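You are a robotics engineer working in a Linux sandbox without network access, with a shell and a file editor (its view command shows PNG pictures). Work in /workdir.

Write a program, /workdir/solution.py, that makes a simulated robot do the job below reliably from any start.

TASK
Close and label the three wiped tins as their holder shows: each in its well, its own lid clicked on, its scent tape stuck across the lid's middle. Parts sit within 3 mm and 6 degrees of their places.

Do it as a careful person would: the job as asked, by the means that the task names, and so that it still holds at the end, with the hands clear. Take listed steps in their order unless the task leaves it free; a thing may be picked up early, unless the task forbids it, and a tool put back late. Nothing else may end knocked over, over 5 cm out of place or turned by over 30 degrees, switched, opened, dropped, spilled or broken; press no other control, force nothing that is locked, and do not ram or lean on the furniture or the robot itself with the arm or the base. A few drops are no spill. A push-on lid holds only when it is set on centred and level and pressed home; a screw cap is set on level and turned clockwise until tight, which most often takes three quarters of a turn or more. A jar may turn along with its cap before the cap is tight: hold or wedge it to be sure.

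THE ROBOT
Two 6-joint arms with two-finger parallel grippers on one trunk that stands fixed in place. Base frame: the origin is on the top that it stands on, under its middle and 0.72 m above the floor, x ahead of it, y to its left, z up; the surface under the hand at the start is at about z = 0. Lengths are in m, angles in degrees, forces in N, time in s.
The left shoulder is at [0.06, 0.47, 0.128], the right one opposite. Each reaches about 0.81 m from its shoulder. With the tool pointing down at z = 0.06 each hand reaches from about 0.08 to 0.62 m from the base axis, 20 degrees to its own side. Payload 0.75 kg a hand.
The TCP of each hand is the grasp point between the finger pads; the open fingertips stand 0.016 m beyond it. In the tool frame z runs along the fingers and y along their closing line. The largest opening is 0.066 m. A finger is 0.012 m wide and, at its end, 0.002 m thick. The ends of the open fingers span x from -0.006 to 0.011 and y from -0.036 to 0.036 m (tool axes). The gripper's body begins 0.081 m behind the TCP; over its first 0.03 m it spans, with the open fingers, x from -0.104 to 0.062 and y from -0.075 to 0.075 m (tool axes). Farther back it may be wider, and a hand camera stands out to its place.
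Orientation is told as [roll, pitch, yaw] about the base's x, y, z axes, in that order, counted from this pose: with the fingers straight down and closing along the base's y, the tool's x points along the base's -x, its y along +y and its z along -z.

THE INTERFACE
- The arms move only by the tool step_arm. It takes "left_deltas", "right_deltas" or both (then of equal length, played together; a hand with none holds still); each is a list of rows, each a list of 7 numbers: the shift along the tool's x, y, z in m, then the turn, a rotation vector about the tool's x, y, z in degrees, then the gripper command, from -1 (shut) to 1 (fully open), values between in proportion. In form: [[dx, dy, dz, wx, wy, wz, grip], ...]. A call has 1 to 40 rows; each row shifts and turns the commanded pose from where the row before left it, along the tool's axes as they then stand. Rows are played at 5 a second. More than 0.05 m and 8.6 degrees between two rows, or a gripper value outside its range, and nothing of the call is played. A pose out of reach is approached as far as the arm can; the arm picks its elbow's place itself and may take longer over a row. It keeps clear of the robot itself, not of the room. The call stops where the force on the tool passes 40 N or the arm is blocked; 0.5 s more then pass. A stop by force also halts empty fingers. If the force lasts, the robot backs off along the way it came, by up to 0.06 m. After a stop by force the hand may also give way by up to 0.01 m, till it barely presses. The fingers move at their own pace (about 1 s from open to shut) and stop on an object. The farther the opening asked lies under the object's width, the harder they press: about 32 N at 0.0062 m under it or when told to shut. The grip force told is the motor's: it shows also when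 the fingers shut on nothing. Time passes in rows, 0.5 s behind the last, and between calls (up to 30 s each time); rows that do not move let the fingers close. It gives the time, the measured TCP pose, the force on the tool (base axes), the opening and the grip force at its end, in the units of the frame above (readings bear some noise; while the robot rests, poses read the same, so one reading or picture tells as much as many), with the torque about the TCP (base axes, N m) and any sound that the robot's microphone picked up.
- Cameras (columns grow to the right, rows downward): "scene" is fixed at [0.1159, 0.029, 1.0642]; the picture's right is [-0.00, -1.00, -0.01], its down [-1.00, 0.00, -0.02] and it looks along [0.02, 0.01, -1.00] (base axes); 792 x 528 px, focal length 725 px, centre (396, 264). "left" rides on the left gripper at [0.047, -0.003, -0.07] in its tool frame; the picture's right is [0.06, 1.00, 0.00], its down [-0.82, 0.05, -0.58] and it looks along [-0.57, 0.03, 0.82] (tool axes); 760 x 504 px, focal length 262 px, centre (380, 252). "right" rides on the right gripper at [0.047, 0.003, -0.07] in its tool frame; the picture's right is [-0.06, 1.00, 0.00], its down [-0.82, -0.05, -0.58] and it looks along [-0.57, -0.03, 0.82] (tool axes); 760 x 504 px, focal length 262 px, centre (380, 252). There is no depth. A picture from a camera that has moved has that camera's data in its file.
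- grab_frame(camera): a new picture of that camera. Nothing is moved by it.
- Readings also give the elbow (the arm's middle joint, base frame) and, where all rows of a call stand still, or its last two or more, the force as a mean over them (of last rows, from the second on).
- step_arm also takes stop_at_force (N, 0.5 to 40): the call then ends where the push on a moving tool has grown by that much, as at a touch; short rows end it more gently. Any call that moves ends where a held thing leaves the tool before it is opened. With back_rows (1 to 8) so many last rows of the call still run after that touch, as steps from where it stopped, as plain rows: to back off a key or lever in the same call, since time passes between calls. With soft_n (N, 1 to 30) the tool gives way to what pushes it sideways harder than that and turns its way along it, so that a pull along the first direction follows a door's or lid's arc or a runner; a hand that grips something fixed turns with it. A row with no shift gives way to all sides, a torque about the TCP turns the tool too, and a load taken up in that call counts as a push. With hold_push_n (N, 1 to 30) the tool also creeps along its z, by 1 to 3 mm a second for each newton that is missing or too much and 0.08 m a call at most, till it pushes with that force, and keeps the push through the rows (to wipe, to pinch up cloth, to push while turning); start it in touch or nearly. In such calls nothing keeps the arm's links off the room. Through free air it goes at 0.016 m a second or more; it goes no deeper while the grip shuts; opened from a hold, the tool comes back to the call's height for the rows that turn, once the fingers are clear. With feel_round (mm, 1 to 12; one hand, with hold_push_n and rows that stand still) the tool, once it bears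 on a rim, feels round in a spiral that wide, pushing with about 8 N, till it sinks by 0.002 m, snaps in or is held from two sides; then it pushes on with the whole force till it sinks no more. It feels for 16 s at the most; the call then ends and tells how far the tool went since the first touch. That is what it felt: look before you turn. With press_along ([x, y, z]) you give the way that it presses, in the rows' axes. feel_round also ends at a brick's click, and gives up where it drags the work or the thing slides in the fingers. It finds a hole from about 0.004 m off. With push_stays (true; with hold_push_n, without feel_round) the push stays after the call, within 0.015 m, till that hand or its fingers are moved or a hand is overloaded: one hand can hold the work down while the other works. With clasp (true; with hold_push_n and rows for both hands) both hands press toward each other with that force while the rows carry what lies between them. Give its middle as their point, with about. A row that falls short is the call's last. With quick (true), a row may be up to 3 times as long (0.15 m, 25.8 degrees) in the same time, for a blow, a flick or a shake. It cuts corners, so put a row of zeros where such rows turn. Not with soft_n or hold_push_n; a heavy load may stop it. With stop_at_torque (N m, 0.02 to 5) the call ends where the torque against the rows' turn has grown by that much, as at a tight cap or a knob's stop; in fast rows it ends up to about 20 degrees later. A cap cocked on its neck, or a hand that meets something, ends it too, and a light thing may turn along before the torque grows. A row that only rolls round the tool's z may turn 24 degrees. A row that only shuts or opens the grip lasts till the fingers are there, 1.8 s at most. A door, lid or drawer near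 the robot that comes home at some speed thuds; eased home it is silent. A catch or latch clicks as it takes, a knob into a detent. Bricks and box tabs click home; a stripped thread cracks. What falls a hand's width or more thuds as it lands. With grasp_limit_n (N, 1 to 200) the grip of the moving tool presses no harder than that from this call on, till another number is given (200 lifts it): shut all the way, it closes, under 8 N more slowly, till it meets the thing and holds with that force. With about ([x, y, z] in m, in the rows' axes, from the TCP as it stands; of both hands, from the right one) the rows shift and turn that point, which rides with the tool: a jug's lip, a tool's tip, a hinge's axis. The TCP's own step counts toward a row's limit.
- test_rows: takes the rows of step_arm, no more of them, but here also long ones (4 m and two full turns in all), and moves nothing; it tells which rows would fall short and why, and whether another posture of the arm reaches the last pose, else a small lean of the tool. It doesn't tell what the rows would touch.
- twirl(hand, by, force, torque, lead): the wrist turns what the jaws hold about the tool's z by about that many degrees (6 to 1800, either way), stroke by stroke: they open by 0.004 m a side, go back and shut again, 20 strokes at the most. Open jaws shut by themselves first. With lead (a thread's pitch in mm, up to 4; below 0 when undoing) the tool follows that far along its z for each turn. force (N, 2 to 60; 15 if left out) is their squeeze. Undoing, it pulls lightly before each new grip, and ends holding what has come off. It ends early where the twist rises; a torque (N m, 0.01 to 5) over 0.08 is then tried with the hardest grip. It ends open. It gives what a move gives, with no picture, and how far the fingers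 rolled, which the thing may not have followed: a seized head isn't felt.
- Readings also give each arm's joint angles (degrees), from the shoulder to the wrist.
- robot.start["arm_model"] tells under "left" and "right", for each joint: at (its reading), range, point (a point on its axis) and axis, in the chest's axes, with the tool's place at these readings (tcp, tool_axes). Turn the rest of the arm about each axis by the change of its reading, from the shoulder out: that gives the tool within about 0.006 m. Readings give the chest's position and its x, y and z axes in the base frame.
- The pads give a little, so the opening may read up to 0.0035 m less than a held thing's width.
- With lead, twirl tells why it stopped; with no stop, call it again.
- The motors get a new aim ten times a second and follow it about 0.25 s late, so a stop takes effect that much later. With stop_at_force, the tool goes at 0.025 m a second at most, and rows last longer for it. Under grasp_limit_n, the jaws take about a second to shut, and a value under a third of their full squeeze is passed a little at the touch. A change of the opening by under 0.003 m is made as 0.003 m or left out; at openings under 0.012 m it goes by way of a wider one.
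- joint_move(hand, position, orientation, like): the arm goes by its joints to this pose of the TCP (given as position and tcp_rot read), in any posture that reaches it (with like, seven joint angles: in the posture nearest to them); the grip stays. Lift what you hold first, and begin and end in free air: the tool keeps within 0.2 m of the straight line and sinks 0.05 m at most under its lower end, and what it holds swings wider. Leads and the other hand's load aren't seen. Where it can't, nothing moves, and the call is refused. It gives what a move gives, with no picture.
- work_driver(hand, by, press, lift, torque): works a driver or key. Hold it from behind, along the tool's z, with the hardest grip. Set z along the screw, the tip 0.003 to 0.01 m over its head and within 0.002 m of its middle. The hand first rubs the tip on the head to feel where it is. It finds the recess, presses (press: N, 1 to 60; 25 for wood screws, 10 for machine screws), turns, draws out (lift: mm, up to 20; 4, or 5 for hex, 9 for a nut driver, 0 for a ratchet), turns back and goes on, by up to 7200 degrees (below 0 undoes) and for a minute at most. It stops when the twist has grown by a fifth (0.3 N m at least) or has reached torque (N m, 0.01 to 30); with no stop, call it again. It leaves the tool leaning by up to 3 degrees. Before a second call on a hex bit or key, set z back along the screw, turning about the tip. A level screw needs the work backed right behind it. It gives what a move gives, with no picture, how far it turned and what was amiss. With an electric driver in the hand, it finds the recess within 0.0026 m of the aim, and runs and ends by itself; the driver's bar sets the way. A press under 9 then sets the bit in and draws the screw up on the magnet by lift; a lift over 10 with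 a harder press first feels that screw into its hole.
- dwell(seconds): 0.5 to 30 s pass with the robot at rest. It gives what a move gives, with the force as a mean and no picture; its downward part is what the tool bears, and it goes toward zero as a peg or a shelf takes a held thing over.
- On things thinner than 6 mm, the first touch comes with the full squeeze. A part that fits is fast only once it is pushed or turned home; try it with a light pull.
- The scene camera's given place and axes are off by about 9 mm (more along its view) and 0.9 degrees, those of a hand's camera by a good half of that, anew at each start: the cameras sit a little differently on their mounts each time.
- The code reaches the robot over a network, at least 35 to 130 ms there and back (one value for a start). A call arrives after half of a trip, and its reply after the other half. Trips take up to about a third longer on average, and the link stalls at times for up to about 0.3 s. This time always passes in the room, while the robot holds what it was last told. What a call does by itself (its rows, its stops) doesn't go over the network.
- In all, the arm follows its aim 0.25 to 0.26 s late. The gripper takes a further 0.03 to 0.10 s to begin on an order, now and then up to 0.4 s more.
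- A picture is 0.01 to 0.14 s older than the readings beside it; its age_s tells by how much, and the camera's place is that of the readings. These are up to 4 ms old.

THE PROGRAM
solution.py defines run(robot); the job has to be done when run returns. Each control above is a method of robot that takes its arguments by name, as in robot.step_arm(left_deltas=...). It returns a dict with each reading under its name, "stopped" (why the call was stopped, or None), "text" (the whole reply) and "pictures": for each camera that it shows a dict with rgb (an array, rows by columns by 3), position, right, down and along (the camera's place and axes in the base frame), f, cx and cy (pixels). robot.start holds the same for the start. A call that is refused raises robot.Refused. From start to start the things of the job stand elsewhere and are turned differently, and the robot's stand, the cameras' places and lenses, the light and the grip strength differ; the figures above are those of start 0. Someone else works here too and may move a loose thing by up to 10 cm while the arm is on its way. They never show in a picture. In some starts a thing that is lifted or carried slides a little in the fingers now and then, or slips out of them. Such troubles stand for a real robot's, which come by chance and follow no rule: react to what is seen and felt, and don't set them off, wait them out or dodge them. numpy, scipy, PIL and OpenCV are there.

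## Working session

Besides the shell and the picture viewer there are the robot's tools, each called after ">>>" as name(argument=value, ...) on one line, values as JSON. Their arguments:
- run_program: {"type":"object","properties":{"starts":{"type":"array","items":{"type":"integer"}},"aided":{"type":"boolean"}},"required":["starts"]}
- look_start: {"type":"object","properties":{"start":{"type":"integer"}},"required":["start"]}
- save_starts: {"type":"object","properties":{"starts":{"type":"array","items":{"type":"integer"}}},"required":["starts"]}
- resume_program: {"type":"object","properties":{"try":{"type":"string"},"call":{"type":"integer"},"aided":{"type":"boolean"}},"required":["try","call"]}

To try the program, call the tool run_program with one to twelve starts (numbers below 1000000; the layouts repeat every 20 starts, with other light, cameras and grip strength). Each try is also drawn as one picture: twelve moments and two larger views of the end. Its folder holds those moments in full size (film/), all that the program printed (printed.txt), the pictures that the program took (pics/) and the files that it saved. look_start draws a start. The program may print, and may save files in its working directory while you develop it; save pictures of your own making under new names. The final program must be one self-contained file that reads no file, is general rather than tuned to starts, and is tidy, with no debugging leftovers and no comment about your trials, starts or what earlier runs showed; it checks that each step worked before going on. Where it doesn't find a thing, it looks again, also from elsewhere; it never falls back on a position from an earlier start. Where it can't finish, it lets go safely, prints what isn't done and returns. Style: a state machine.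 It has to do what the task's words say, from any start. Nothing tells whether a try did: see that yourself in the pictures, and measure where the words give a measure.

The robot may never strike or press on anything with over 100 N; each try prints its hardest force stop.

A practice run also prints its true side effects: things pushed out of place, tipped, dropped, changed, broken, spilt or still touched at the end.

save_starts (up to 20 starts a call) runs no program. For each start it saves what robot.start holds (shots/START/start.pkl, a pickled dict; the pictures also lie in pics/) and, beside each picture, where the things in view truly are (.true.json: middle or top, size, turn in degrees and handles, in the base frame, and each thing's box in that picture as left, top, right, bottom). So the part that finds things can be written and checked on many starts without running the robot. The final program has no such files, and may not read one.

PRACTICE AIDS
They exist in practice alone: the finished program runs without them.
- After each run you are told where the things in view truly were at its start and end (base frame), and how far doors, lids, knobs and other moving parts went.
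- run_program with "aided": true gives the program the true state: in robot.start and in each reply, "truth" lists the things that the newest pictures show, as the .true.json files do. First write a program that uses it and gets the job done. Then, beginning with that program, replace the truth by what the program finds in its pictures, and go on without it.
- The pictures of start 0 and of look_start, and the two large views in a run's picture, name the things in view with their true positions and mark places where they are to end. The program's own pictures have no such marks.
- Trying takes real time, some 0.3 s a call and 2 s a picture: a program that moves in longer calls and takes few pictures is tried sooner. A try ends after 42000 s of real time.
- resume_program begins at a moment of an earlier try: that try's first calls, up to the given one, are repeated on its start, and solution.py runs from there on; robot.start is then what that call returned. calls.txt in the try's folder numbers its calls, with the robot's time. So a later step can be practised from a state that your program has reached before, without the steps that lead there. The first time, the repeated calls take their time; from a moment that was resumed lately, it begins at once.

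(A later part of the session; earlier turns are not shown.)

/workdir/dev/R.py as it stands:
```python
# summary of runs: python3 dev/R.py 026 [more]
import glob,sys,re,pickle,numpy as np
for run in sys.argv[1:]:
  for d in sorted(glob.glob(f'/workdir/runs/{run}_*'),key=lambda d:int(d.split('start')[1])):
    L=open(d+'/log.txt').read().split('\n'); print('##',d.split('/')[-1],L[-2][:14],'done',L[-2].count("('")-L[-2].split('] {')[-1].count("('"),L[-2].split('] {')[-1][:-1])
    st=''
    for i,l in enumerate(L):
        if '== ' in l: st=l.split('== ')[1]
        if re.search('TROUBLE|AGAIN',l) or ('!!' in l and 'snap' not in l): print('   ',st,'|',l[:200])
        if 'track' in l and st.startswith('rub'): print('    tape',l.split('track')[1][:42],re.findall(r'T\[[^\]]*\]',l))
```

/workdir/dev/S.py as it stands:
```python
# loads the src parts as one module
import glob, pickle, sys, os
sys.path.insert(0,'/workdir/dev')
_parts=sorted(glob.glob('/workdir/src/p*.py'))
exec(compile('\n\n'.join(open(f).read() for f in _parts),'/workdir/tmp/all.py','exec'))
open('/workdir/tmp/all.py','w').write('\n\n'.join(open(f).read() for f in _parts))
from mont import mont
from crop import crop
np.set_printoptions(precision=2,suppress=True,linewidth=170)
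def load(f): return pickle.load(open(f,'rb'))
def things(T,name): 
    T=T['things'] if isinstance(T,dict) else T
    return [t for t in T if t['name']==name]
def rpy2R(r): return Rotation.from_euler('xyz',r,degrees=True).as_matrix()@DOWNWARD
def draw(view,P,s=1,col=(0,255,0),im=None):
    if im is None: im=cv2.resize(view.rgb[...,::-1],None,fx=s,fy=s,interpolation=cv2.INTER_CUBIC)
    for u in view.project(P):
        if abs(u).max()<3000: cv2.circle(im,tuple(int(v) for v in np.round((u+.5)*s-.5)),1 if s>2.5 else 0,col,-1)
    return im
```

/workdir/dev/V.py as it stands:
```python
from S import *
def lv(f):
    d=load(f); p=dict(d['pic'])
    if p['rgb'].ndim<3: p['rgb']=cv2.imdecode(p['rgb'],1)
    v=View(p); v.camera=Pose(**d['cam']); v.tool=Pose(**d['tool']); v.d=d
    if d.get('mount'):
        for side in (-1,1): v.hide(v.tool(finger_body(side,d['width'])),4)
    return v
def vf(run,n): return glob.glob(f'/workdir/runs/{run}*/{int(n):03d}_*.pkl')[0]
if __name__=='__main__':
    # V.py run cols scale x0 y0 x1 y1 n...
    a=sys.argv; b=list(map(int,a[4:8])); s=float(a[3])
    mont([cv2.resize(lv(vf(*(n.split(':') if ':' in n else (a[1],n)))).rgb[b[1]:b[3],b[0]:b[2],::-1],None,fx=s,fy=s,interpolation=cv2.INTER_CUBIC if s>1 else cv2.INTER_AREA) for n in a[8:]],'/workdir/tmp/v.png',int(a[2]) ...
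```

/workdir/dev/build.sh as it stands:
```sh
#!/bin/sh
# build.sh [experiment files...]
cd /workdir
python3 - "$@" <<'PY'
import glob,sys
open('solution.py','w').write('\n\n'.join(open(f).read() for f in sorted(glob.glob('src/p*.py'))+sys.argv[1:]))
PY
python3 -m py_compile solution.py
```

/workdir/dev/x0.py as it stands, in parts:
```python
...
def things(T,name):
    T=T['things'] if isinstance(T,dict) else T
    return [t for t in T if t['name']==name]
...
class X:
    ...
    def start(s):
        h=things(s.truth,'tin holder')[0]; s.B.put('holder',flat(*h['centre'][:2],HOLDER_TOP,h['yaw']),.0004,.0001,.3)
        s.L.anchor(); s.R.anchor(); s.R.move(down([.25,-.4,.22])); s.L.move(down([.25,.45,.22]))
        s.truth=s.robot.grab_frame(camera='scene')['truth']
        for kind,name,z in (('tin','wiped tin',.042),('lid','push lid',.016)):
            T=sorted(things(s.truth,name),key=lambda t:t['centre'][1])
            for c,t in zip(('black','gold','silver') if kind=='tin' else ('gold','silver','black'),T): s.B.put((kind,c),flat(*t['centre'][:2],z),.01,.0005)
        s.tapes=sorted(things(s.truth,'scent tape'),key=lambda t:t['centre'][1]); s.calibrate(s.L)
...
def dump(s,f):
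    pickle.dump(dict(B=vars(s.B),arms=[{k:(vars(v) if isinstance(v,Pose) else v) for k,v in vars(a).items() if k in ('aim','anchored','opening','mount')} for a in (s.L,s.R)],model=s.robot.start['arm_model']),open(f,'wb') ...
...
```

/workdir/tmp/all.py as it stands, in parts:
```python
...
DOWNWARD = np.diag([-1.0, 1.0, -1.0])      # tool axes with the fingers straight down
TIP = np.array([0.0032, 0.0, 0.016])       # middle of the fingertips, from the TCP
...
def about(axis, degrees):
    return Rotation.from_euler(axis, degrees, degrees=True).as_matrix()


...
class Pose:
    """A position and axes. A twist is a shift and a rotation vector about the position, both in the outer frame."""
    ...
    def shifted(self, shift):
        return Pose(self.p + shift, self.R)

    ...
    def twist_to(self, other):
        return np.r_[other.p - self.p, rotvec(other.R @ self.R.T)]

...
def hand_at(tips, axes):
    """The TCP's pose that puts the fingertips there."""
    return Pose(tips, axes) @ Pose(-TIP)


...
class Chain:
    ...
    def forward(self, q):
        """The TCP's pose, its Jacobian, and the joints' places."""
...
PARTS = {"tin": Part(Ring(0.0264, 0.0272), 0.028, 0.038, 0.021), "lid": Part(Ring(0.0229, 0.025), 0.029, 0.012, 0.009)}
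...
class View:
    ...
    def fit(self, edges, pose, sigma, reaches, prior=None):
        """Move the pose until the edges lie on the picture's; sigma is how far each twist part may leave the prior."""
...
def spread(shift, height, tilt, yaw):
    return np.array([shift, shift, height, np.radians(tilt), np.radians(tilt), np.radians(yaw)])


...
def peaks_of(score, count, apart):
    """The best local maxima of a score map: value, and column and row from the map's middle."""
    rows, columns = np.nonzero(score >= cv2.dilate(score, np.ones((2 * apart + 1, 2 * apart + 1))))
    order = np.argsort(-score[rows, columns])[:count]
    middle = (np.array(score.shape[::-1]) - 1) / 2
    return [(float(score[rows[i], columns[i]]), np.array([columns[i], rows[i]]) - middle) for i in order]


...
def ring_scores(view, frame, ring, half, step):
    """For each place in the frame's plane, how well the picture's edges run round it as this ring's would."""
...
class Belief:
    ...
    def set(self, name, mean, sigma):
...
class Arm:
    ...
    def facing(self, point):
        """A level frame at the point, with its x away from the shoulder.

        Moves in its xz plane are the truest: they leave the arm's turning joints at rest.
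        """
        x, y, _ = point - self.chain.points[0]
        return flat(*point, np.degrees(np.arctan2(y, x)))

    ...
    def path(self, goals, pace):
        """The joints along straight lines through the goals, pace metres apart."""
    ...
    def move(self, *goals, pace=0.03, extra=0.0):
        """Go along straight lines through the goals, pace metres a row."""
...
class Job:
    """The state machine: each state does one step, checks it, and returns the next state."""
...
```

View /workdir/tmp/v.png

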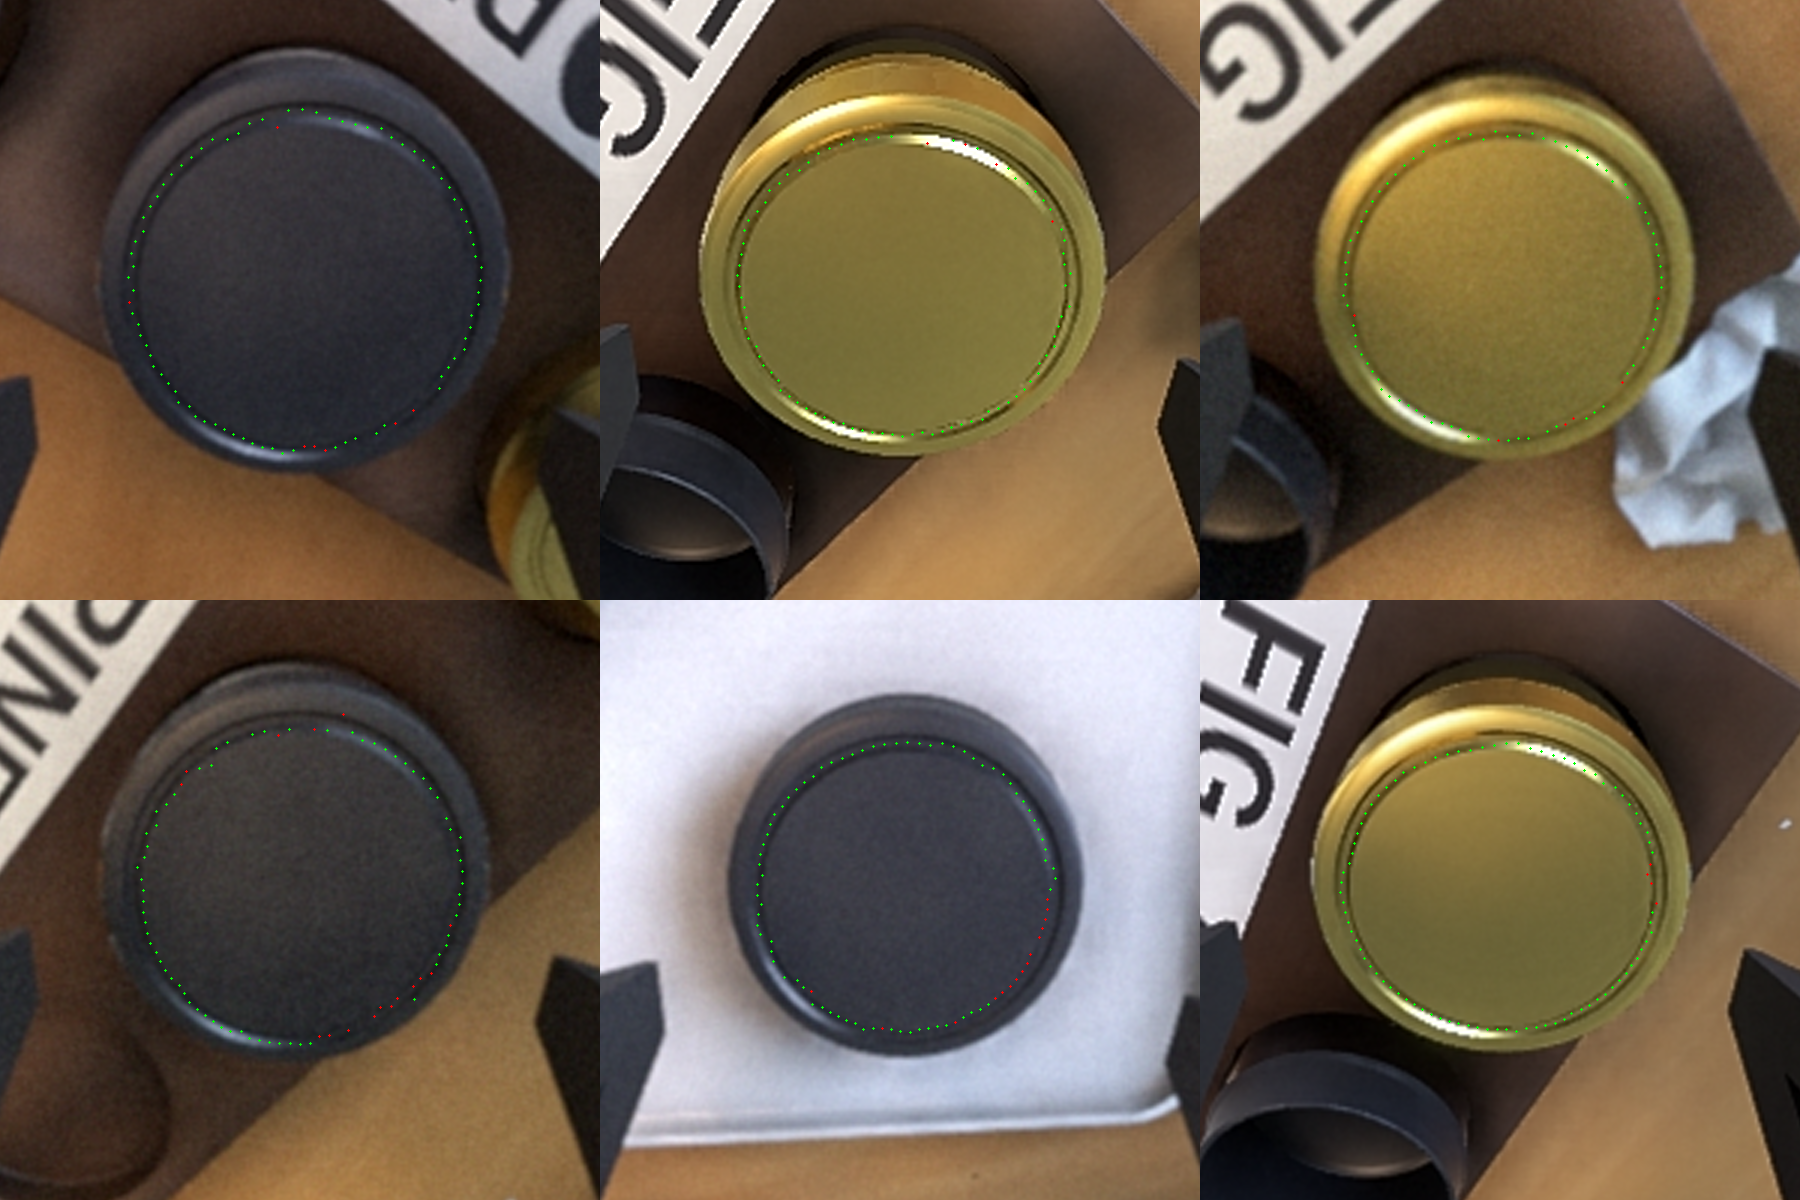

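```bash
cd /workdir && python3 dev/R.py 026 | cut -c1-170 | sed -n '1,70p'; sed -n '20,75p' runs/026_start18/log.txt | cut -c1-170
```

```text
## 026_start1 [565 807s] end done 8 ('tape', 0): 5
    rub ('tape', 0) | [306 377s] TROUBLE rub something keeps the left hand from [0.3 0.2 0.1]
    lay ('tape', 0) | [336 432s] TROUBLE lay the well doesn't look as it should
    lay ('tape', 0) | [361 486s] TROUBLE lay the well doesn't look as it should
    lay ('tape', 0) | [386 540s] TROUBLE lay the well doesn't look as it should
    lay ('tape', 0) | [411 595s] TROUBLE lay the well doesn't look as it should
    tape  [-0.5 -0.1  0.1 -0.2 -0.   2.8] q 0.84 (a ['T[268.  72.  50.]', 'T[268.  72.  44.]']
    tape  [-0.4  0.1  0.1 -0.1 -0.  -0.2] q 0.91 (a ['T[279.  -9.  50.]', 'T[279.  -8.  44.]']
## 026_start10 [532 696s] end done 7 ('lid', 1): 5
    fetch ('lid', 1) | [207 268s] TROUBLE fetch the lid isn't where it was just seen
    press ('lid', 1) | [245 316s] TROUBLE press the lid doesn't sit on its tin
    press ('lid', 1) | [288 365s] TROUBLE press the lid doesn't sit on its tin
    cap ('lid', 1) | [329 413s] AGAIN the lid doesn't go over the tin's rim
    press ('lid', 1) | [347 434s] TROUBLE press the lid doesn't sit on its tin
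    tape  [-0.7 -0.   0.2 -0.2 -0.  -0.8] q 0.75 (a ['T[333.  55.  50.]', 'T[334.  56.  44.]']
    tape  [-0.4 -0.2 -0.   0.   0.  -0.4] q 0.91 (a ['T[176.  67.  50.]', 'T[176.  67.  44.]']
## 026_start17 [395 480s] end done 5 ('lid', 0): 2, ('lid', 1): 5, ('lid', 2): 5
    press ('lid', 0) | [156 192s] TROUBLE press the lid doesn't sit on its tin
    press ('lid', 0) | [201 245s] AGAIN the lid stays cocked
    fetch ('lid', 1) | [225 271s] TROUBLE fetch something keeps the left hand from [0.2 0.5 0. ]
    fetch ('lid', 1) | [237 285s] TROUBLE fetch something keeps the left hand from [0.2 0.5 0. ]
    fetch ('lid', 1) | [249 298s] TROUBLE fetch something keeps the left hand from [0.2 0.5 0. ]
    fetch ('lid', 1) | [261 312s] TROUBLE fetch something keeps the left hand from [0.2 0.5 0. ]
    fetch ('lid', 1) | [273 326s] TROUBLE fetch something keeps the left hand from [0.2 0.5 0. ]
    fetch ('lid', 2) | [285 338s] TROUBLE fetch something keeps the left hand from [0.2 0.4 0. ]
    fetch ('lid', 2) | [297 350s] TROUBLE fetch something keeps the left hand from [0.2 0.4 0. ]
    fetch ('lid', 2) | [309 362s] TROUBLE fetch something keeps the left hand from [0.2 0.4 0. ]
    fetch ('lid', 2) | [321 374s] TROUBLE fetch something keeps the left hand from [0.2 0.4 0. ]
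    fetch ('lid', 2) | [333 385s] TROUBLE fetch something keeps the left hand from [0.2 0.4 0. ]
    tape  [-1.7 -3.5  0.1 -0.1 -0.   0.5] q 0.94 (a ['T[234. 213.  50.]', 'T[231. 215.  44.]']
## 026_start18 [655 834s] end done 3 ('tin', 2): 5, ('lid', 0): 1, ('lid', 1): 5, ('tape', 0): 5
    fetch ('tin', 2) | [116 150s] TROUBLE fetch the tin isn't to be found
    fetch ('tin', 2) | [145 188s] TROUBLE fetch the tin isn't to be found
    fetch ('tin', 2) | [174 227s] TROUBLE fetch the tin isn't to be found
    fetch ('tin', 2) | [203 265s] TROUBLE fetch the tin isn't to be found
    fetch ('tin', 2) | [232 304s] TROUBLE fetch the tin isn't to be found
    press ('lid', 0) | [273 357s] TROUBLE press the lid doesn't sit on its tin
    press ('lid', 1) | [377 477s] TROUBLE press the lid doesn't sit on its tin
    fetch ('lid', 1) | [414 517s] TROUBLE fetch the lid isn't where it was just seen
    press ('lid', 1) | [470 585s] TROUBLE press the lid doesn't sit on its tin
    press ('lid', 1) | [520 641s] TROUBLE press the lid doesn't sit on its tin
    fetch ('lid', 1) | [562 692s] TROUBLE fetch the lid isn't where it was just seen
    peel ('tape', 0) | [580 722s] TROUBLE peel the tapes aren't to be found
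    peel ('tape', 0) | [598 751s] TROUBLE peel the tapes aren't to be found
    peel ('tape', 0) | [616 779s] TROUBLE peel the tapes aren't to be found
    peel ('tape', 0) | [634 804s] TROUBLE peel the tapes aren't to be found
    peel ('tape', 0) | [652 829s] TROUBLE peel the tapes aren't to be found
[18 33s]   holder True q 0.28 424
[18 33s]   cal left [ 0.5 -0.4  0.2 -0.2  0.5  0.8] [ 1.4  1.7 -0.3]
[20 36s] view 6 survey_read_legend
[20 36s]   upd holder True surprise 2.2 [263.9 176.7  22. ] T[265. 175.  11.] z[0.0, 0.022] tilt0 yaw-92.0
[20 36s]   holder True q 0.48 350
[22 38s] view 7 survey_read_legend
[22 38s]   upd holder True surprise 2.7 [265.3 176.6  22. ] T[265. 175.  11.] z[0.0, 0.022] tilt0 yaw-92.0
[22 38s]   holder True q 0.27 358
[24 40s] view 8 survey_read_legend
[24 40s]   upd holder True surprise 2.8 [266.4 176.3  22. ] T[265. 175.  11.] z[0.0, 0.022] tilt0 yaw-92.0
[24 40s]   holder True q 0.25 322
[24 40s]   dots [array([50., 12.], dtype=float32), array([43., -0.], dtype=float32), array([53.,  0.], dtype=float32)]
[28 46s] view 9 survey_find_tins_and_lids
[30 48s] view 10 survey_find_tins_and_lids
[32 50s] view 11 survey_find_tins_and_lids
[32 50s]   rounds tin 
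      0.74 [342. 379.  38.] [37.  1.] 
      0.61 [341. 453.  38.] [45.  8.]
[32 50s]   rounds lid 
      0.84 [260. 456.  12.] [53. -0.] 
      0.74 [259. 377.  12.] [51.  8.] 
      0.63 [259. 532.  16.] [47. -2.] 
      0.53 [339. 452.  16.] [46.  7.] 
      0.41 [341. 379.  12.] [38.  0.]
[34 52s] view 12 survey_find_tins_and_lids
[36 54s] view 13 survey_find_tins_and_lids
[38 56s] view 14 survey_find_tins_and_lids
[38 56s]   rounds tin 
      0.67 [343. 379.  38.] [33.  1.] 
      0.59 [277. 256.  38.] [42.  4.] 
      0.57 [275. 182.  38.] [41.  5.] 
      0.52 [342. 457.  38.] [41. 15.] 
      0.40 [254. 510.  38.] [49. -2.]
[38 56s]   rounds lid 
      0.84 [260. 379.  16.] [49.  6.] 
      0.82 [259. 454.  16.] [55. -1.]
[38 56s] == fetch ('tin', 0)
[40 60s] view 15 fetch
[40 60s]   upd ('tin', 0) True surprise 1.3 [341.6 456.   38.5] T[338. 450.  23.] z[0.004, 0.042] tilt0 yaw-90.0
[40 60s]   round ('tin', 0) True q 0.65 0.68 90 [339.5 450.9  39.8] tilt 1.7 T[338. 450.  23.] z[0.004, 0.042] tilt0 yaw-90.0
[42 61s] view 16 fetch
[42 61s]   upd ('tin', 0) True surprise 1.1 [341.5 456.   38.9] T[338. 450.  23.] z[0.004, 0.042] tilt0 yaw-90.0
[42 61s]   round ('tin', 0) True q 0.68 0.74 90 [341.2 456.1  40. ] tilt 2.4 T[338. 450.  23.] z[0.004, 0.042] tilt0 yaw-90.0
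[45 66s]   grip left 0.05 0.0543 26.2 [341.5 456.3  17.6]
[47 68s] == seat ('tin', 0)
[49 71s] view 17 seat_sight_well
[49 71s]   held [ 0.1 -0.1 -1.7 -0.6 -0.9 -0. ] q 0.64 [316.2 230.6 116.9] T[313. 225.  99.] z[0.08, 0.119] tilt0 yaw-88.0
[49 71s]   upd holder True surprise 2.3 [268.9 181.6  22. ] T[265. 175.  11.] z[0.0, 0.022] tilt0 yaw-92.0
[49 71s]   holder True q 0.81 220
[55 79s]   grip left 0.066 0.066 0.0 [283.5 261.5  24.4]
[58 81s] view 18 seat
[58 81s]   upd ('tin', 0) True surprise 0.9 [283.5 261.8  47.8] T[280. 255.  29.] z[0.01, 0.048] tilt0 yaw-88.0
[58 81s]   round ('tin', 0) True q 0.61 0.64 90 [283.6 262.1  46.5] tilt 1.5 T[280. 255.  29.] z[0.01, 0.048] tilt0 yaw-88.0
[58 81s] == fetch ('tin', 1)
[62 86s] view 19 fetch
[62 86s]   upd ('tin', 1) True surprise 1.4 [342.6 379.9  38.7] T[338. 374.  23.] z[0.004, 0.042] tilt0 yaw-90.0
```

```bash
cd /workdir && ls runs/026_start18/*peel* | head -5; python3 dev/V.py 026_start18 2 1 0 0 760 504 9 10 11 172; python3 - <<'EOF'
import sys; sys.path.insert(0,'/workdir/dev')
from V import *
d=lv(vf('026_start18',10)).d
for t in d['truth']: print(t['name'],t['centre'],t['foot_top_z'],t['yaw'],t.get('size'))
EOF
```

```text
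runs/026_start18/172_peel_find_tapes.pkl
runs/026_start18/173_peel_find_tapes.pkl
runs/026_start18/174_peel_find_tapes.pkl
runs/026_start18/175_peel_find_tapes.pkl
runs/026_start18/176_peel_find_tapes.pkl
tin holder [0.265, 0.175, 0.011] [0.0, 0.022] -92.0 [0.25, 0.1, 0.022]
wiped tin [0.338, 0.45, 0.023] [0.004, 0.042] -90.0 [0.056, 0.056, 0.038]
scent tape [0.223, -0.115, 0.07] [0.07, 0.071] -3.0 [0.048, 0.018, 0.0]
wiped tin [0.338, 0.374, 0.023] [0.004, 0.042] -90.0 [0.056, 0.056, 0.038]
scent tape [0.232, -0.02, 0.07] [0.07, 0.071] -10.0 [0.048, 0.018, 0.0]
wiped tin [0.338, 0.526, 0.023] [0.004, 0.042] -90.0 [0.056, 0.056, 0.038]
scent tape [0.228, -0.067, 0.07] [0.07, 0.071] -5.0 [0.048, 0.018, 0.0]
push lid [0.258, 0.374, 0.01] [0.004, 0.016] -90.0 [0.058, 0.058, 0.012]
push lid [0.258, 0.526, 0.01] [0.004, 0.016] -90.0 [0.058, 0.058, 0.012]
push lid [0.258, 0.45, 0.01] [0.004, 0.016] -90.0 [0.058, 0.058, 0.012]
enamel tray [0.298, 0.45, 0.005] [0.0, 0.009] -90.0 [0.235, 0.165, 0.009]Traceback (most recent call last):
  File "<stdin>", line 4, in <module>
KeyError: 'foot_top_z'
```

View /workdir/tmp/v.png

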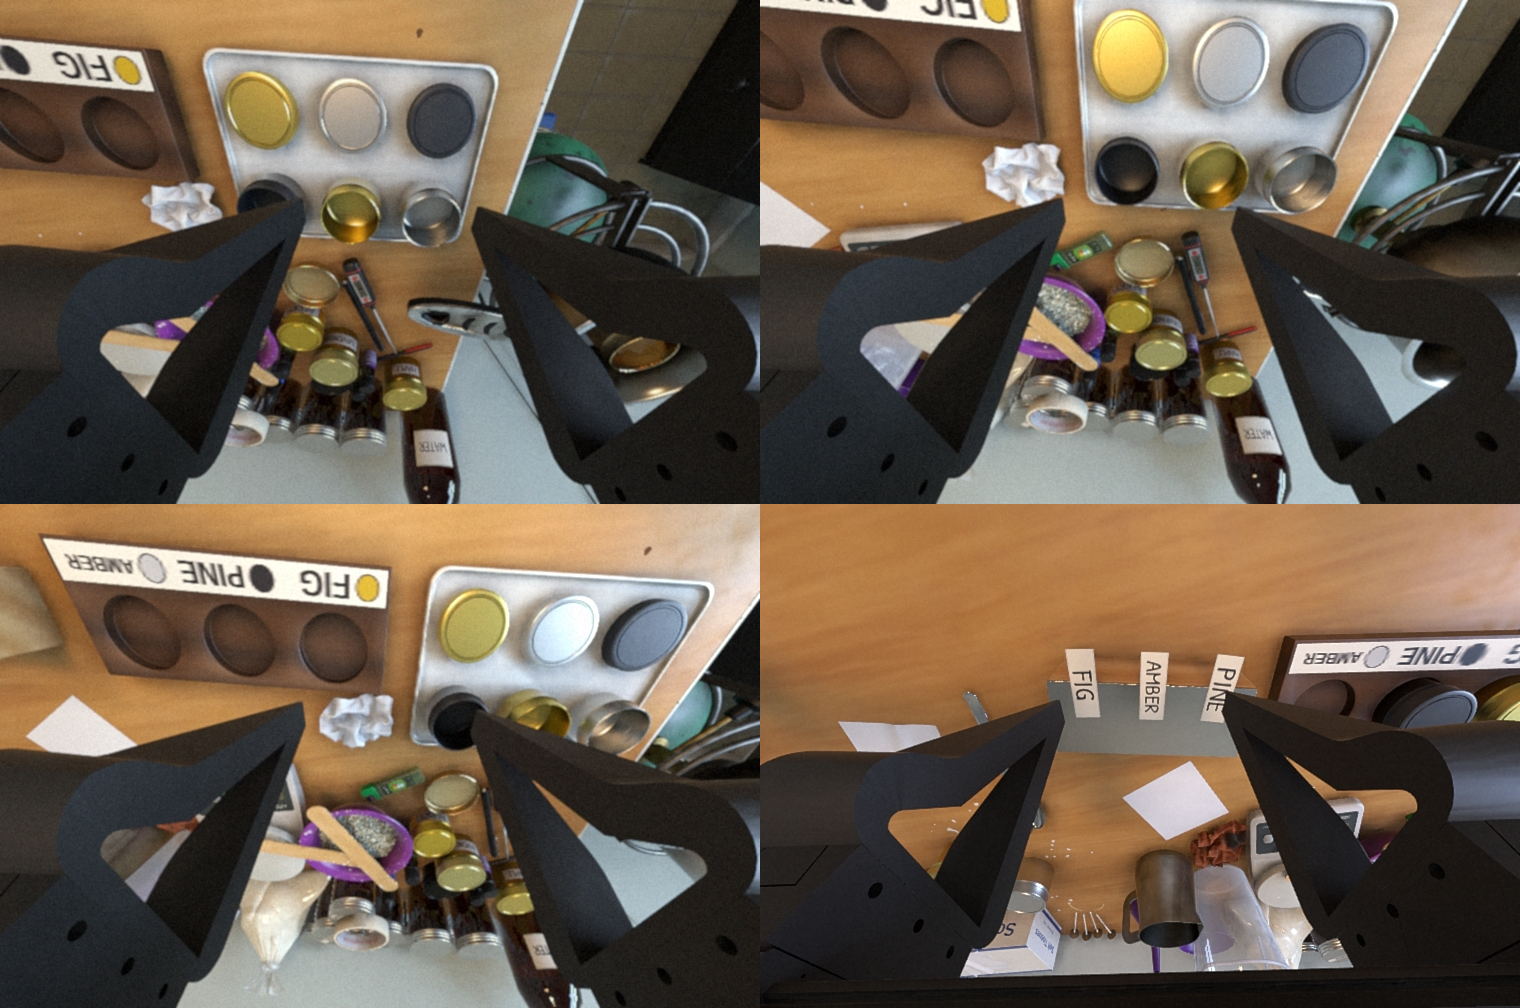

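```bash
cd /workdir && cat dev/e16.py; cat runs/027_start17/printed.txt | head -40 | cut -c1-400; ls runs/027_start17 runs/027_start17/film; python3 - <<'EOF'
import pickle
d=pickle.load(open('/workdir/shots/17/start.pkl','rb'))
for k,v in d['arm_model']['left'].items(): print(k,v)
EOF
```

```text
RESUME='/workdir/runs/026_start17/state_0215_fetch.pkl'
def stop(s):
    print(s.left.reply['text']); return None
Job.recover=stop
fetch: something keeps the left hand from [0.2 0.5 0. ]
t: 271.1
left_position: [0.2172, 0.5193, 0.0519]
left_tcp_rot: [1.8, 1.6, -33.1]
left_contact_force: [-0.3, 1.0, 6.6]
left_mean force: [-0.53, 1.53, 7.62]
left_ft_torque: [-0.03, 0.4, -0.04]
left_width: 0.0655
left_gripper_force: 0.1
left_joint angles: [-14.5, -26.9, 0.0, 151.7, -3.0, 55.1, -46.0]
left_elbow: [-0.0201, 0.4491, 0.4227]
right_position: [0.2416, -0.4217, 0.2173]
right_tcp_rot: [0.5, 0.8, -2.7]
right_contact_force: [3.9, 1.9, -3.2]
right_mean force: [3.92, 1.78, -2.67]
right_ft_torque: [0.14, -0.32, -0.02]
right_width: 0.0659
right_gripper_force: 0.1
right_joint angles: [14.2, -32.3, 0.0, 121.6, 0.7, 91.4, 16.9]
right_elbow: [-0.0471, -0.4968, 0.4131]
left joints allow a turn about the tool's z of: [0.0, -80.0]
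chest position: [-0.0001, 0.0001, 0.128]
chest axes: [[1.0, 0.0, 0.0], [0.0, 1.0, 0.0], [0.0, 0.0, 1.0]]
runs/027_start17:
034_fetch.pkl
calls.txt
film
film.png
log.txt
moves.pkl
pics
printed.txt
solution.py
state_0215_fetch.pkl

runs/027_start17/film:
00_0s.png
01_19s.png
02_37s.png
03_58s.png
04_77s.png
05_95s.png
06_119s.png
07_143s.png
08_169s.png
09_199s.png
10_235s.png
11_271s.png
at [17.28, -14.17, 0.0, 91.97, 0.09, 102.73, 17.23]
range [[-175.0, 175.0], [-104.0, 70.0], [0.0, 0.0], [2.0, 178.0], [-175.0, 175.0], [-105.0, 126.0], [-175.0, 175.0]]
point [[0.06, 0.47, -0.048], [0.06, 0.47, 0.0], [0.06, 0.47, 0.0], [0.045, 0.4747, 0.3055], [0.2317, 0.4166, 0.3477], [0.325, 0.3876, 0.3689], [0.324, 0.3877, 0.2641]]
axis [[0.0, 0.0, -1.0], [0.297, 0.9549, 0.0], [0.0, 0.0, 0.0], [0.297, 0.9549, 0.0], [-0.9333, 0.2903, -0.2113], [0.2973, 0.9548, -0.0015], [0.0093, -0.0013, 1.0]]
slides [False, False, False, False, False, False, False]
tcp [0.3232, 0.3878, 0.1691]
tool_axes [[-1.0, 0.0003, 0.0085], [0.0004, 1.0, 0.0013], [-0.0085, 0.0013, -1.0]]
```

View /workdir/runs/027_start17/film/11_271s.png

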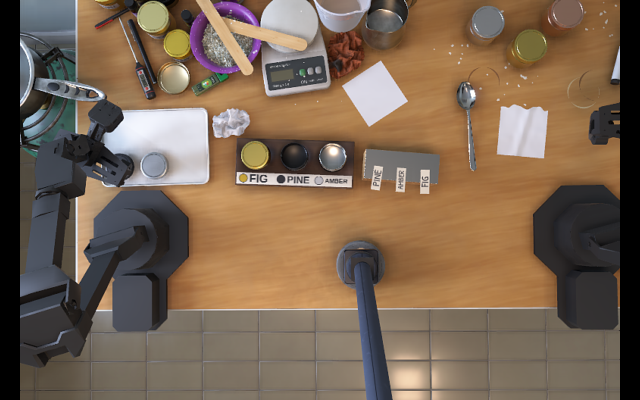

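View /workdir/start0/pics/000_scene.png

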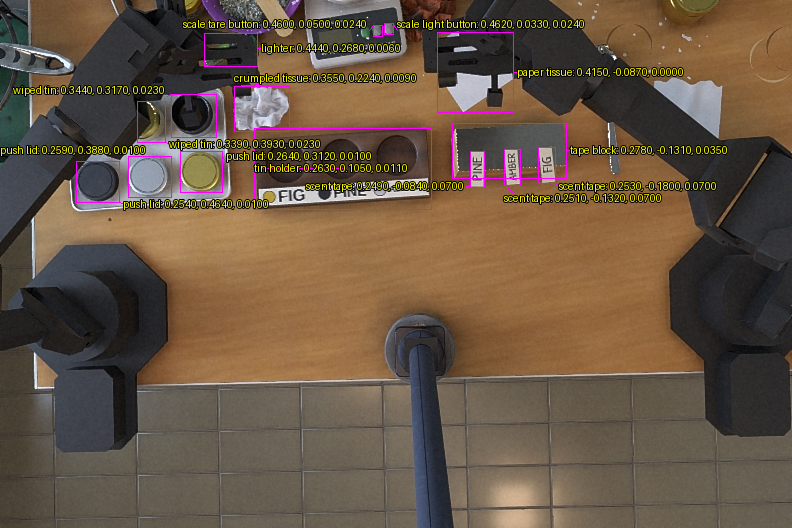

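```bash
cd /workdir && cat > dev/e17.py <<'EOF'
RESUME='/workdir/runs/026_start17/state_0215_fetch.pkl'
def probe(s):
    arm=s.left; arm.move(hand_at((.26,.47,.12),DOWNWARD)); first=3
    for x,y in ((.214,.52),(.214,.445),(.19,.47),(.24,.47)):
        for pitch in (0,-10,-20):
            out=[]
            for yaw in range(-120,121,20):
                rad=arm.facing(np.array([x,y,0])).R
                ax=rad@about('y',pitch)@about('z',yaw)@DOWNWARD
                rows=[]; here=arm.chain.forward(arm.aim)[0]
                for g in (hand_at((x,y,.12),ax),hand_at((x,y,.007),ax)):
                    t=here.twist_to(g); rows.append([*map(float,np.r_[t[:3]@here.R,np.degrees(t[3:]@here.R)]),1.0]); here=g
                r=s.robot.test_rows(left_deltas=rows); t=r['text']
                if first and (yaw in (-40,80)): print(x,y,pitch,yaw,t,list(r)); first-=1
                out.append(t)
            pickle.dump(out,open(f'probe_{x}_{y}_{pitch}.pkl','wb'))
Job.fetch=probe
EOF
dev/build.sh dev/dbg.py dev/e17.py
```

```text
(no output)
```

>>> resume_program(try="026_start17", call=215)

```text
start 17: the program ran to its end; ended at 270 s after 157 calls; force stops 0; side effects: none; picture: runs/028_start17/film.png
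truly, at the start (base frame, m): tin holder middle [0.214, 0.137, 0.011], turned -92.0 degrees; wiped tin middle [0.295, 0.44, 0.023], turned -89.0 degrees; scent tape middle [0.17, -0.129, 0.07], turned -2.0 degrees; wiped tin middle [0.296, 0.364, 0.023], turned -89.0 degrees; scent tape middle [0.179, -0.033, 0.07], turned -9.0 degrees; wiped tin middle [0.293, 0.516, 0.023], turned -89.0 degrees; scent tape middle [0.174, -0.081, 0.07], turned -4.0 degrees; push lid middle [0.216, 0.363, 0.01], turned -89.0 degrees; push lid middle [0.213, 0.514, 0.01], turned -89.0 degrees; push lid middle [0.215, 0.439, 0.01], turned -89.0 degrees; tape block middle [0.202, -0.083, 0.035], turned -95.0 degrees; paper tissue middle [0.365, -0.037, 0.0], its own corners [[0.293, -0.023, 0.0], [0.347, -0.108, 0.0], [0.437, -0.051, 0.0], [0.383, 0.034, 0.0]], 100% lying open; scale light button middle [0.412, 0.083, 0.024], slid to -0.0 (shut 0.0, open 0.001); scale tare button middle [0.41, 0.1, 0.024], slid to -0.0 (shut 0.0, open 0.001); scale power button middle [0.407, 0.117, 0.024], slid to -0.0 (shut 0.0, open 0.001); rag middle [0.45, 0.025, 0.009], its own corners [[0.404, 0.058, 0.005], [0.423, -0.006, 0.001], [0.489, -0.009, 0.005], [0.488, 0.057, 0.006]], 56% lying open
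truly, at the end (base frame, m): tin holder middle [0.215, 0.136, 0.011], turned -93.0 degrees; wiped tin middle [0.231, 0.215, 0.029], turned -95.0 degrees; scent tape middle [0.17, -0.129, 0.07], turned -2.0 degrees; wiped tin middle [0.228, 0.135, 0.029], turned -138.0 degrees; scent tape middle [0.179, -0.033, 0.07], turned -9.0 degrees; wiped tin middle [0.226, 0.055, 0.029], turned -143.0 degrees; scent tape middle [0.174, -0.081, 0.07], turned -4.0 degrees; push lid middle [0.231, 0.215, 0.044], turned -156.0 degrees; push lid middle [0.213, 0.514, 0.01], turned -89.0 degrees; push lid middle [0.215, 0.438, 0.01], turned -89.0 degrees; enamel tray middle [0.255, 0.439, 0.005], turned -89.0 degrees; probe thermometer middle [0.451, 0.48, 0.009], turned 22.0 degrees; tin lid middle [0.404, 0.396, 0.006], turned -90.0 degrees; black pen middle [0.452, 0.46, 0.005], turned 111.0 degrees; fresh tissue middle [0.279, -0.35, 0.001], its own corners [[0.231, -0.295, 0.001], [0.22, -0.394, 0.0], [0.323, -0.405, 0.0], [0.332, -0.305, 0.0]], 100% lying open; lighter middle [0.394, 0.318, 0.006], turned -60.0 degrees
truly, parts that move: scale light button slides from 0 (shut) to 1 (open) mm: -0 at the start, -0 to -0 on the way, -0 at the end; scale tare button slides from 0 (shut) to 1 (open) mm: -0 at the start, -0 to -0 on the way, -0 at the end; scale power button slides from 0 (shut) to 1 (open) mm: -0 at the start, -0 to -0 on the way, -0 at the end; lighter button slides from 0 (shut) to 4 (open) mm: -0 at the start, -0 to -0 on the way, -0 at the end
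0.214 0.52 0 -40 left hand would fall short: row 2 (row 2: the arm would meet the robot's body; short by 0.015 m and 0.0 degrees; another posture of the arm reaches the last pose) ['stopped', 'text', 'left hand would fall short', 'pictures']
0.214 0.52 0 80 left hand would fall short: row 2 (row 2: the arm would meet the robot's body; short by 0.055 m and 0.0 degrees; no clear posture reaches the last pose from here; it does with the tool turned by [-24.0, 18.0, 0.0] degrees about the base axes) ['stopped', 'text', 'left hand would fall short', 'pictures']
0.214 0.52 -10 -40 left hand would fall short: row 2 (row 2: the arm would meet the robot's body; short by 0.035 m and 0.0 degrees; no clear posture reaches the last pose from here; it does with the tool turned by [-6.0, 14.0, 0.0] degrees about the base axes) ['stopped', 'text', 'left hand would fall short', 'pictures']
```

```bash
cd /workdir && cat > dev/k2.py <<'EOF'
import pickle,re,glob,sys
print(' '*18,*['%4d'%y for y in range(-120,121,20)])
for f in sorted(glob.glob(f'/workdir/runs/{sys.argv[1]}*/probe_*')):
    o=pickle.load(open(f,'rb')); print('%-18s'%f.split('probe_')[1][:-4],*[('%4d'%(1000*float(re.findall(r'short by ([\d.]+) m',t)[-1])) if 'short by' in t else '   .') for t in o])
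print(set(re.sub(r'[-\d.]+','',t)[:150] for f in glob.glob(f'/workdir/runs/{sys.argv[1]}*/probe_*') for t in pickle.load(open(f,'rb'))))
EOF
python3 dev/k2.py 028
```

```text
                   -120 -100  -80  -60  -40  -20    0   20   40   60   80  100  120
0.19_0.47_-10        87   87   88   87   85   73   41   78   87   88   88   87   86
0.19_0.47_-20        92   93   94   93   90   78   57   81   91   93   94   93   90
0.19_0.47_0          81   81   81   81   80   65   22   73   82   83   81   81   80
0.214_0.445_-10      58   68   67   67   54   29    5   28   48   58   67   66   66
0.214_0.445_-20      69   77   75   76   66   45   25   43   62   71   77   74   75
0.214_0.445_0        42   58   53   55   37    .    .    .   28   40   55   52   54
0.214_0.52_-10       68   68   70   61   35    4    5   21   51   67   68   67   64
0.214_0.52_-20       77   79   79   73   53   31   16   41   64   76   77   77   74
0.214_0.52_0         55   54   58   44   15    .    .    .   27   52   55   55   49
0.24_0.47_-10        30   30   31   27    .    .    .    .    .   33   24   36   22
0.24_0.47_-20        54   51   53   49   41   16   16   14   44   53   48   55   48
0.24_0.47_0           .    .    .    .    .    .    .    .    .    .    .    .    .
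{"left hand would fall short: row  (row : the arm would meet the robot's body; short by  m and  degrees; no clear posture reaches the last pose from her", 'every row is in reach', "left hand would fall short: row  (row : the arm would meet the robot's body; short by  m and  degrees; another posture of the arm reaches the last pos"}
```

```bash
cd /workdir && cat dev/h1.py; cat > dev/k3.py <<'EOF'
from V import *
run=sys.argv[1]
for n in sys.argv[2:]:
    v=lv(vf(run,n)); b=v.d['belief']; T=v.d['truth']; H=things(T,'tin holder')[0]
    off=b['holder'][:3]-np.array(H['centre']); off[2]=0
    print('view',n,'tips',v.tool(TIP)*1e3)
    for kind,lab in (('tin','wiped tin'),('lid','push lid')):
        out=[]
        for t in things(T,lab):
            fr=Pose(np.r_[(np.array(t['centre'])+off)[:2],t['foot_top_z'][1]])
            s,pl=peaks_of(ring_scores(v,fr,PARTS[kind].ring,.008,.001),1,3)[0]
            f=v.fit(PARTS[kind].ring,fr.shifted((*pl*.001,0)),spread(.002,.001,.7,1),(3,2,2))
            out.append('(%3d,%3d) s%.2f q%.2f v%2d'%(*np.array(t['centre'][:2])*1e3,s,f.agreeing/max(f.visible,45),f.visible))
        print('  ',kind,' | '.join(out))
EOF
cd dev; python3 k3.py 026_start18 9 10 11 12 13 14;  python3 k3.py 026_start10 9 10 11; python3 k3.py 026_start17 9 10 11; python3 k3.py 026_start1/ 9 10 11 2>/dev/null
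```

```text
from V import *
import time
run=sys.argv[1]
for n0 in map(int,sys.argv[2:]):
    views=[lv(vf(run,n0+i)) for i in range(3)]
    T=sum([things(v.d['truth'],k) for v in views for k in ('wiped tin','push lid')],[])
    T=list({(t['name'],tuple(t['centre'])):t for t in T}.values())
    centre=views[1].tool.p-(0.03,0,0)
    for kind in PARTS:
        part=PARTS[kind]; found=[]
        for floor in (0.004,0.01,0.04,.046) if kind=='lid' else (0.004,0.01):
            frame = flat(*centre[:2], floor + part.height)
            agreed = np.sort([ring_scores(view, frame, part.ring, 0.22, 0.001) for view in views], 0)[-2]
            found += [(score, frame @ Pose((*place * 0.001, 0))) for score, place in peaks_of(agreed, 8, 10) if score > 0.35]
        print(n0,kind)
        for score,pose in best_apart(found,9,.01):
            fits=[v.fit(part.ring,pose,spread(.002,.001,.5,1),(3,2,2)) for v in views]
            t=min(T,key=lambda t:norm((np.array(t['centre'])+(.01,0,0)-pose.p)[:2]))
            d=norm((np.array(t['centre'])+(.01,0,0)-pose.p)[:2])
            print('  %.2f'%score,np.round(pose.p*1e3),' '.join('%.2f/%2d/%.1f/%+.0f'%(f.quality,f.visible,norm((f.pose.p-pose.p)[:2])*1e3,(f.pose.p-pose.p)[2]*1e3) for f in fits), (t['name'],t['foot_top_z'][1],t['tilt'],round(d*1e3)) if d<.02 else '')
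view 9 tips [269.95 480.21 167.97]
   tin (338,450) s0.74 q0.54 v90 | (338,374) s0.56 q0.54 v34 | (338,526) s0.71 q0.56 v90
   lid (258,374) s0.72 q0.70 v90 | (258,526) s0.69 q0.54 v90 | (258,450) s0.75 q0.72 v90
view 10 tips [309.64 390.2  169.55]
   tin (338,450) s0.79 q0.45 v90 | (338,374) s0.93 q0.59 v90 | (338,526) s0.68 q0.40 v90
   lid (258,374) s0.74 q0.71 v90 | (258,526) s0.74 q0.79 v90 | (258,450) s0.85 q0.89 v90
view 11 tips [269.52 300.19 169.69]
   tin (338,450) s0.49 q0.49 v37 | (338,374) s0.73 q0.64 v59 | (338,526) s0.61 q0.59 v61
   lid (258,374) s0.84 q0.93 v90 | (258,526) s0.73 q0.61 v90 | (258,450) s0.77 q0.81 v90
view 12 tips [229.89 389.23 169.82]
   tin (338,450) s0.67 q0.48 v90 | (338,374) s0.90 q0.52 v90 | (338,526) s0.00 q0.00 v 8
   lid (258,374) s0.71 q0.62 v90 | (258,526) s0.72 q0.82 v90 | (258,450) s0.72 q0.83 v90
view 13 tips [269.35 300.01 169.69]
   tin (338,450) s0.55 q0.57 v37 | (338,374) s0.73 q0.62 v58 | (338,526) s0.58 q0.62 v60
   lid (258,374) s0.82 q0.88 v90 | (258,526) s0.71 q0.70 v90 | (258,450) s0.78 q0.85 v90
view 14 tips [228.29 209.77 169.87]
   tin (338,450) s0.24 q0.22 v25 | (338,374) s0.00 q0.00 v 0 | (338,526) s0.54 q0.59 v41
   lid (258,374) s0.76 q0.84 v90 | (258,526) s0.72 q0.69 v90 | (258,450) s0.64 q0.67 v90
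view 9 tips [270.22 107.54  99.45]
   tin (335,409) s0.00 q0.00 v 0 | (326,334) s0.00 q0.00 v 0 | (344,485) s0.00 q0.00 v 0
   lid (246,343) s0.00 q0.00 v 0 | (265,494) s0.00 q0.00 v 0 | (256,419) s0.00 q0.00 v 0
view 10 tips [191.47 113.77  99.35]
   tin (335,409) s0.00 q0.00 v 0 | (326,334) s0.00 q0.00 v 0 | (344,485) s0.00 q0.00 v 0
   lid (246,343) s0.77 q0.67 v90 | (265,494) s0.00 q0.00 v 0 | (256,419) s0.61 q0.48 v57
view 11 tips [190.75 114.03  99.84]
   tin (335,409) s0.00 q0.00 v 0 | (326,334) s0.00 q0.00 v 0 | (344,485) s0.00 q0.00 v 0
   lid (246,343) s0.00 q0.00 v 0 | (265,494) s0.00 q0.00 v 0 | (256,419) s0.00 q0.00 v 0
view 9 tips [269.74 478.26 168.63]
   tin (295,440) s0.84 q0.85 v90 | (296,364) s0.93 q0.81 v90 | (293,516) s0.74 q0.75 v90
   lid (216,363) s0.68 q0.43 v90 | (213,514) s0.76 q0.73 v90 | (215,439) s0.67 q0.67 v90
view 10 tips [308.61 388.89 170.75]
   tin (295,440) s0.84 q0.79 v90 | (296,364) s0.92 q0.82 v90 | (293,516) s0.69 q0.72 v90
   lid (216,363) s0.56 q0.00 v45 | (213,514) s0.59 q0.32 v51 | (215,439) s0.54 q0.76 v41
view 11 tips [267.94 300.92 169.55]
   tin (295,440) s0.79 q0.76 v90 | (296,364) s0.90 q0.73 v90 | (293,516) s0.80 q0.73 v90
   lid (216,363) s0.82 q0.62 v90 | (213,514) s0.75 q0.76 v90 | (215,439) s0.78 q0.79 v90
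```

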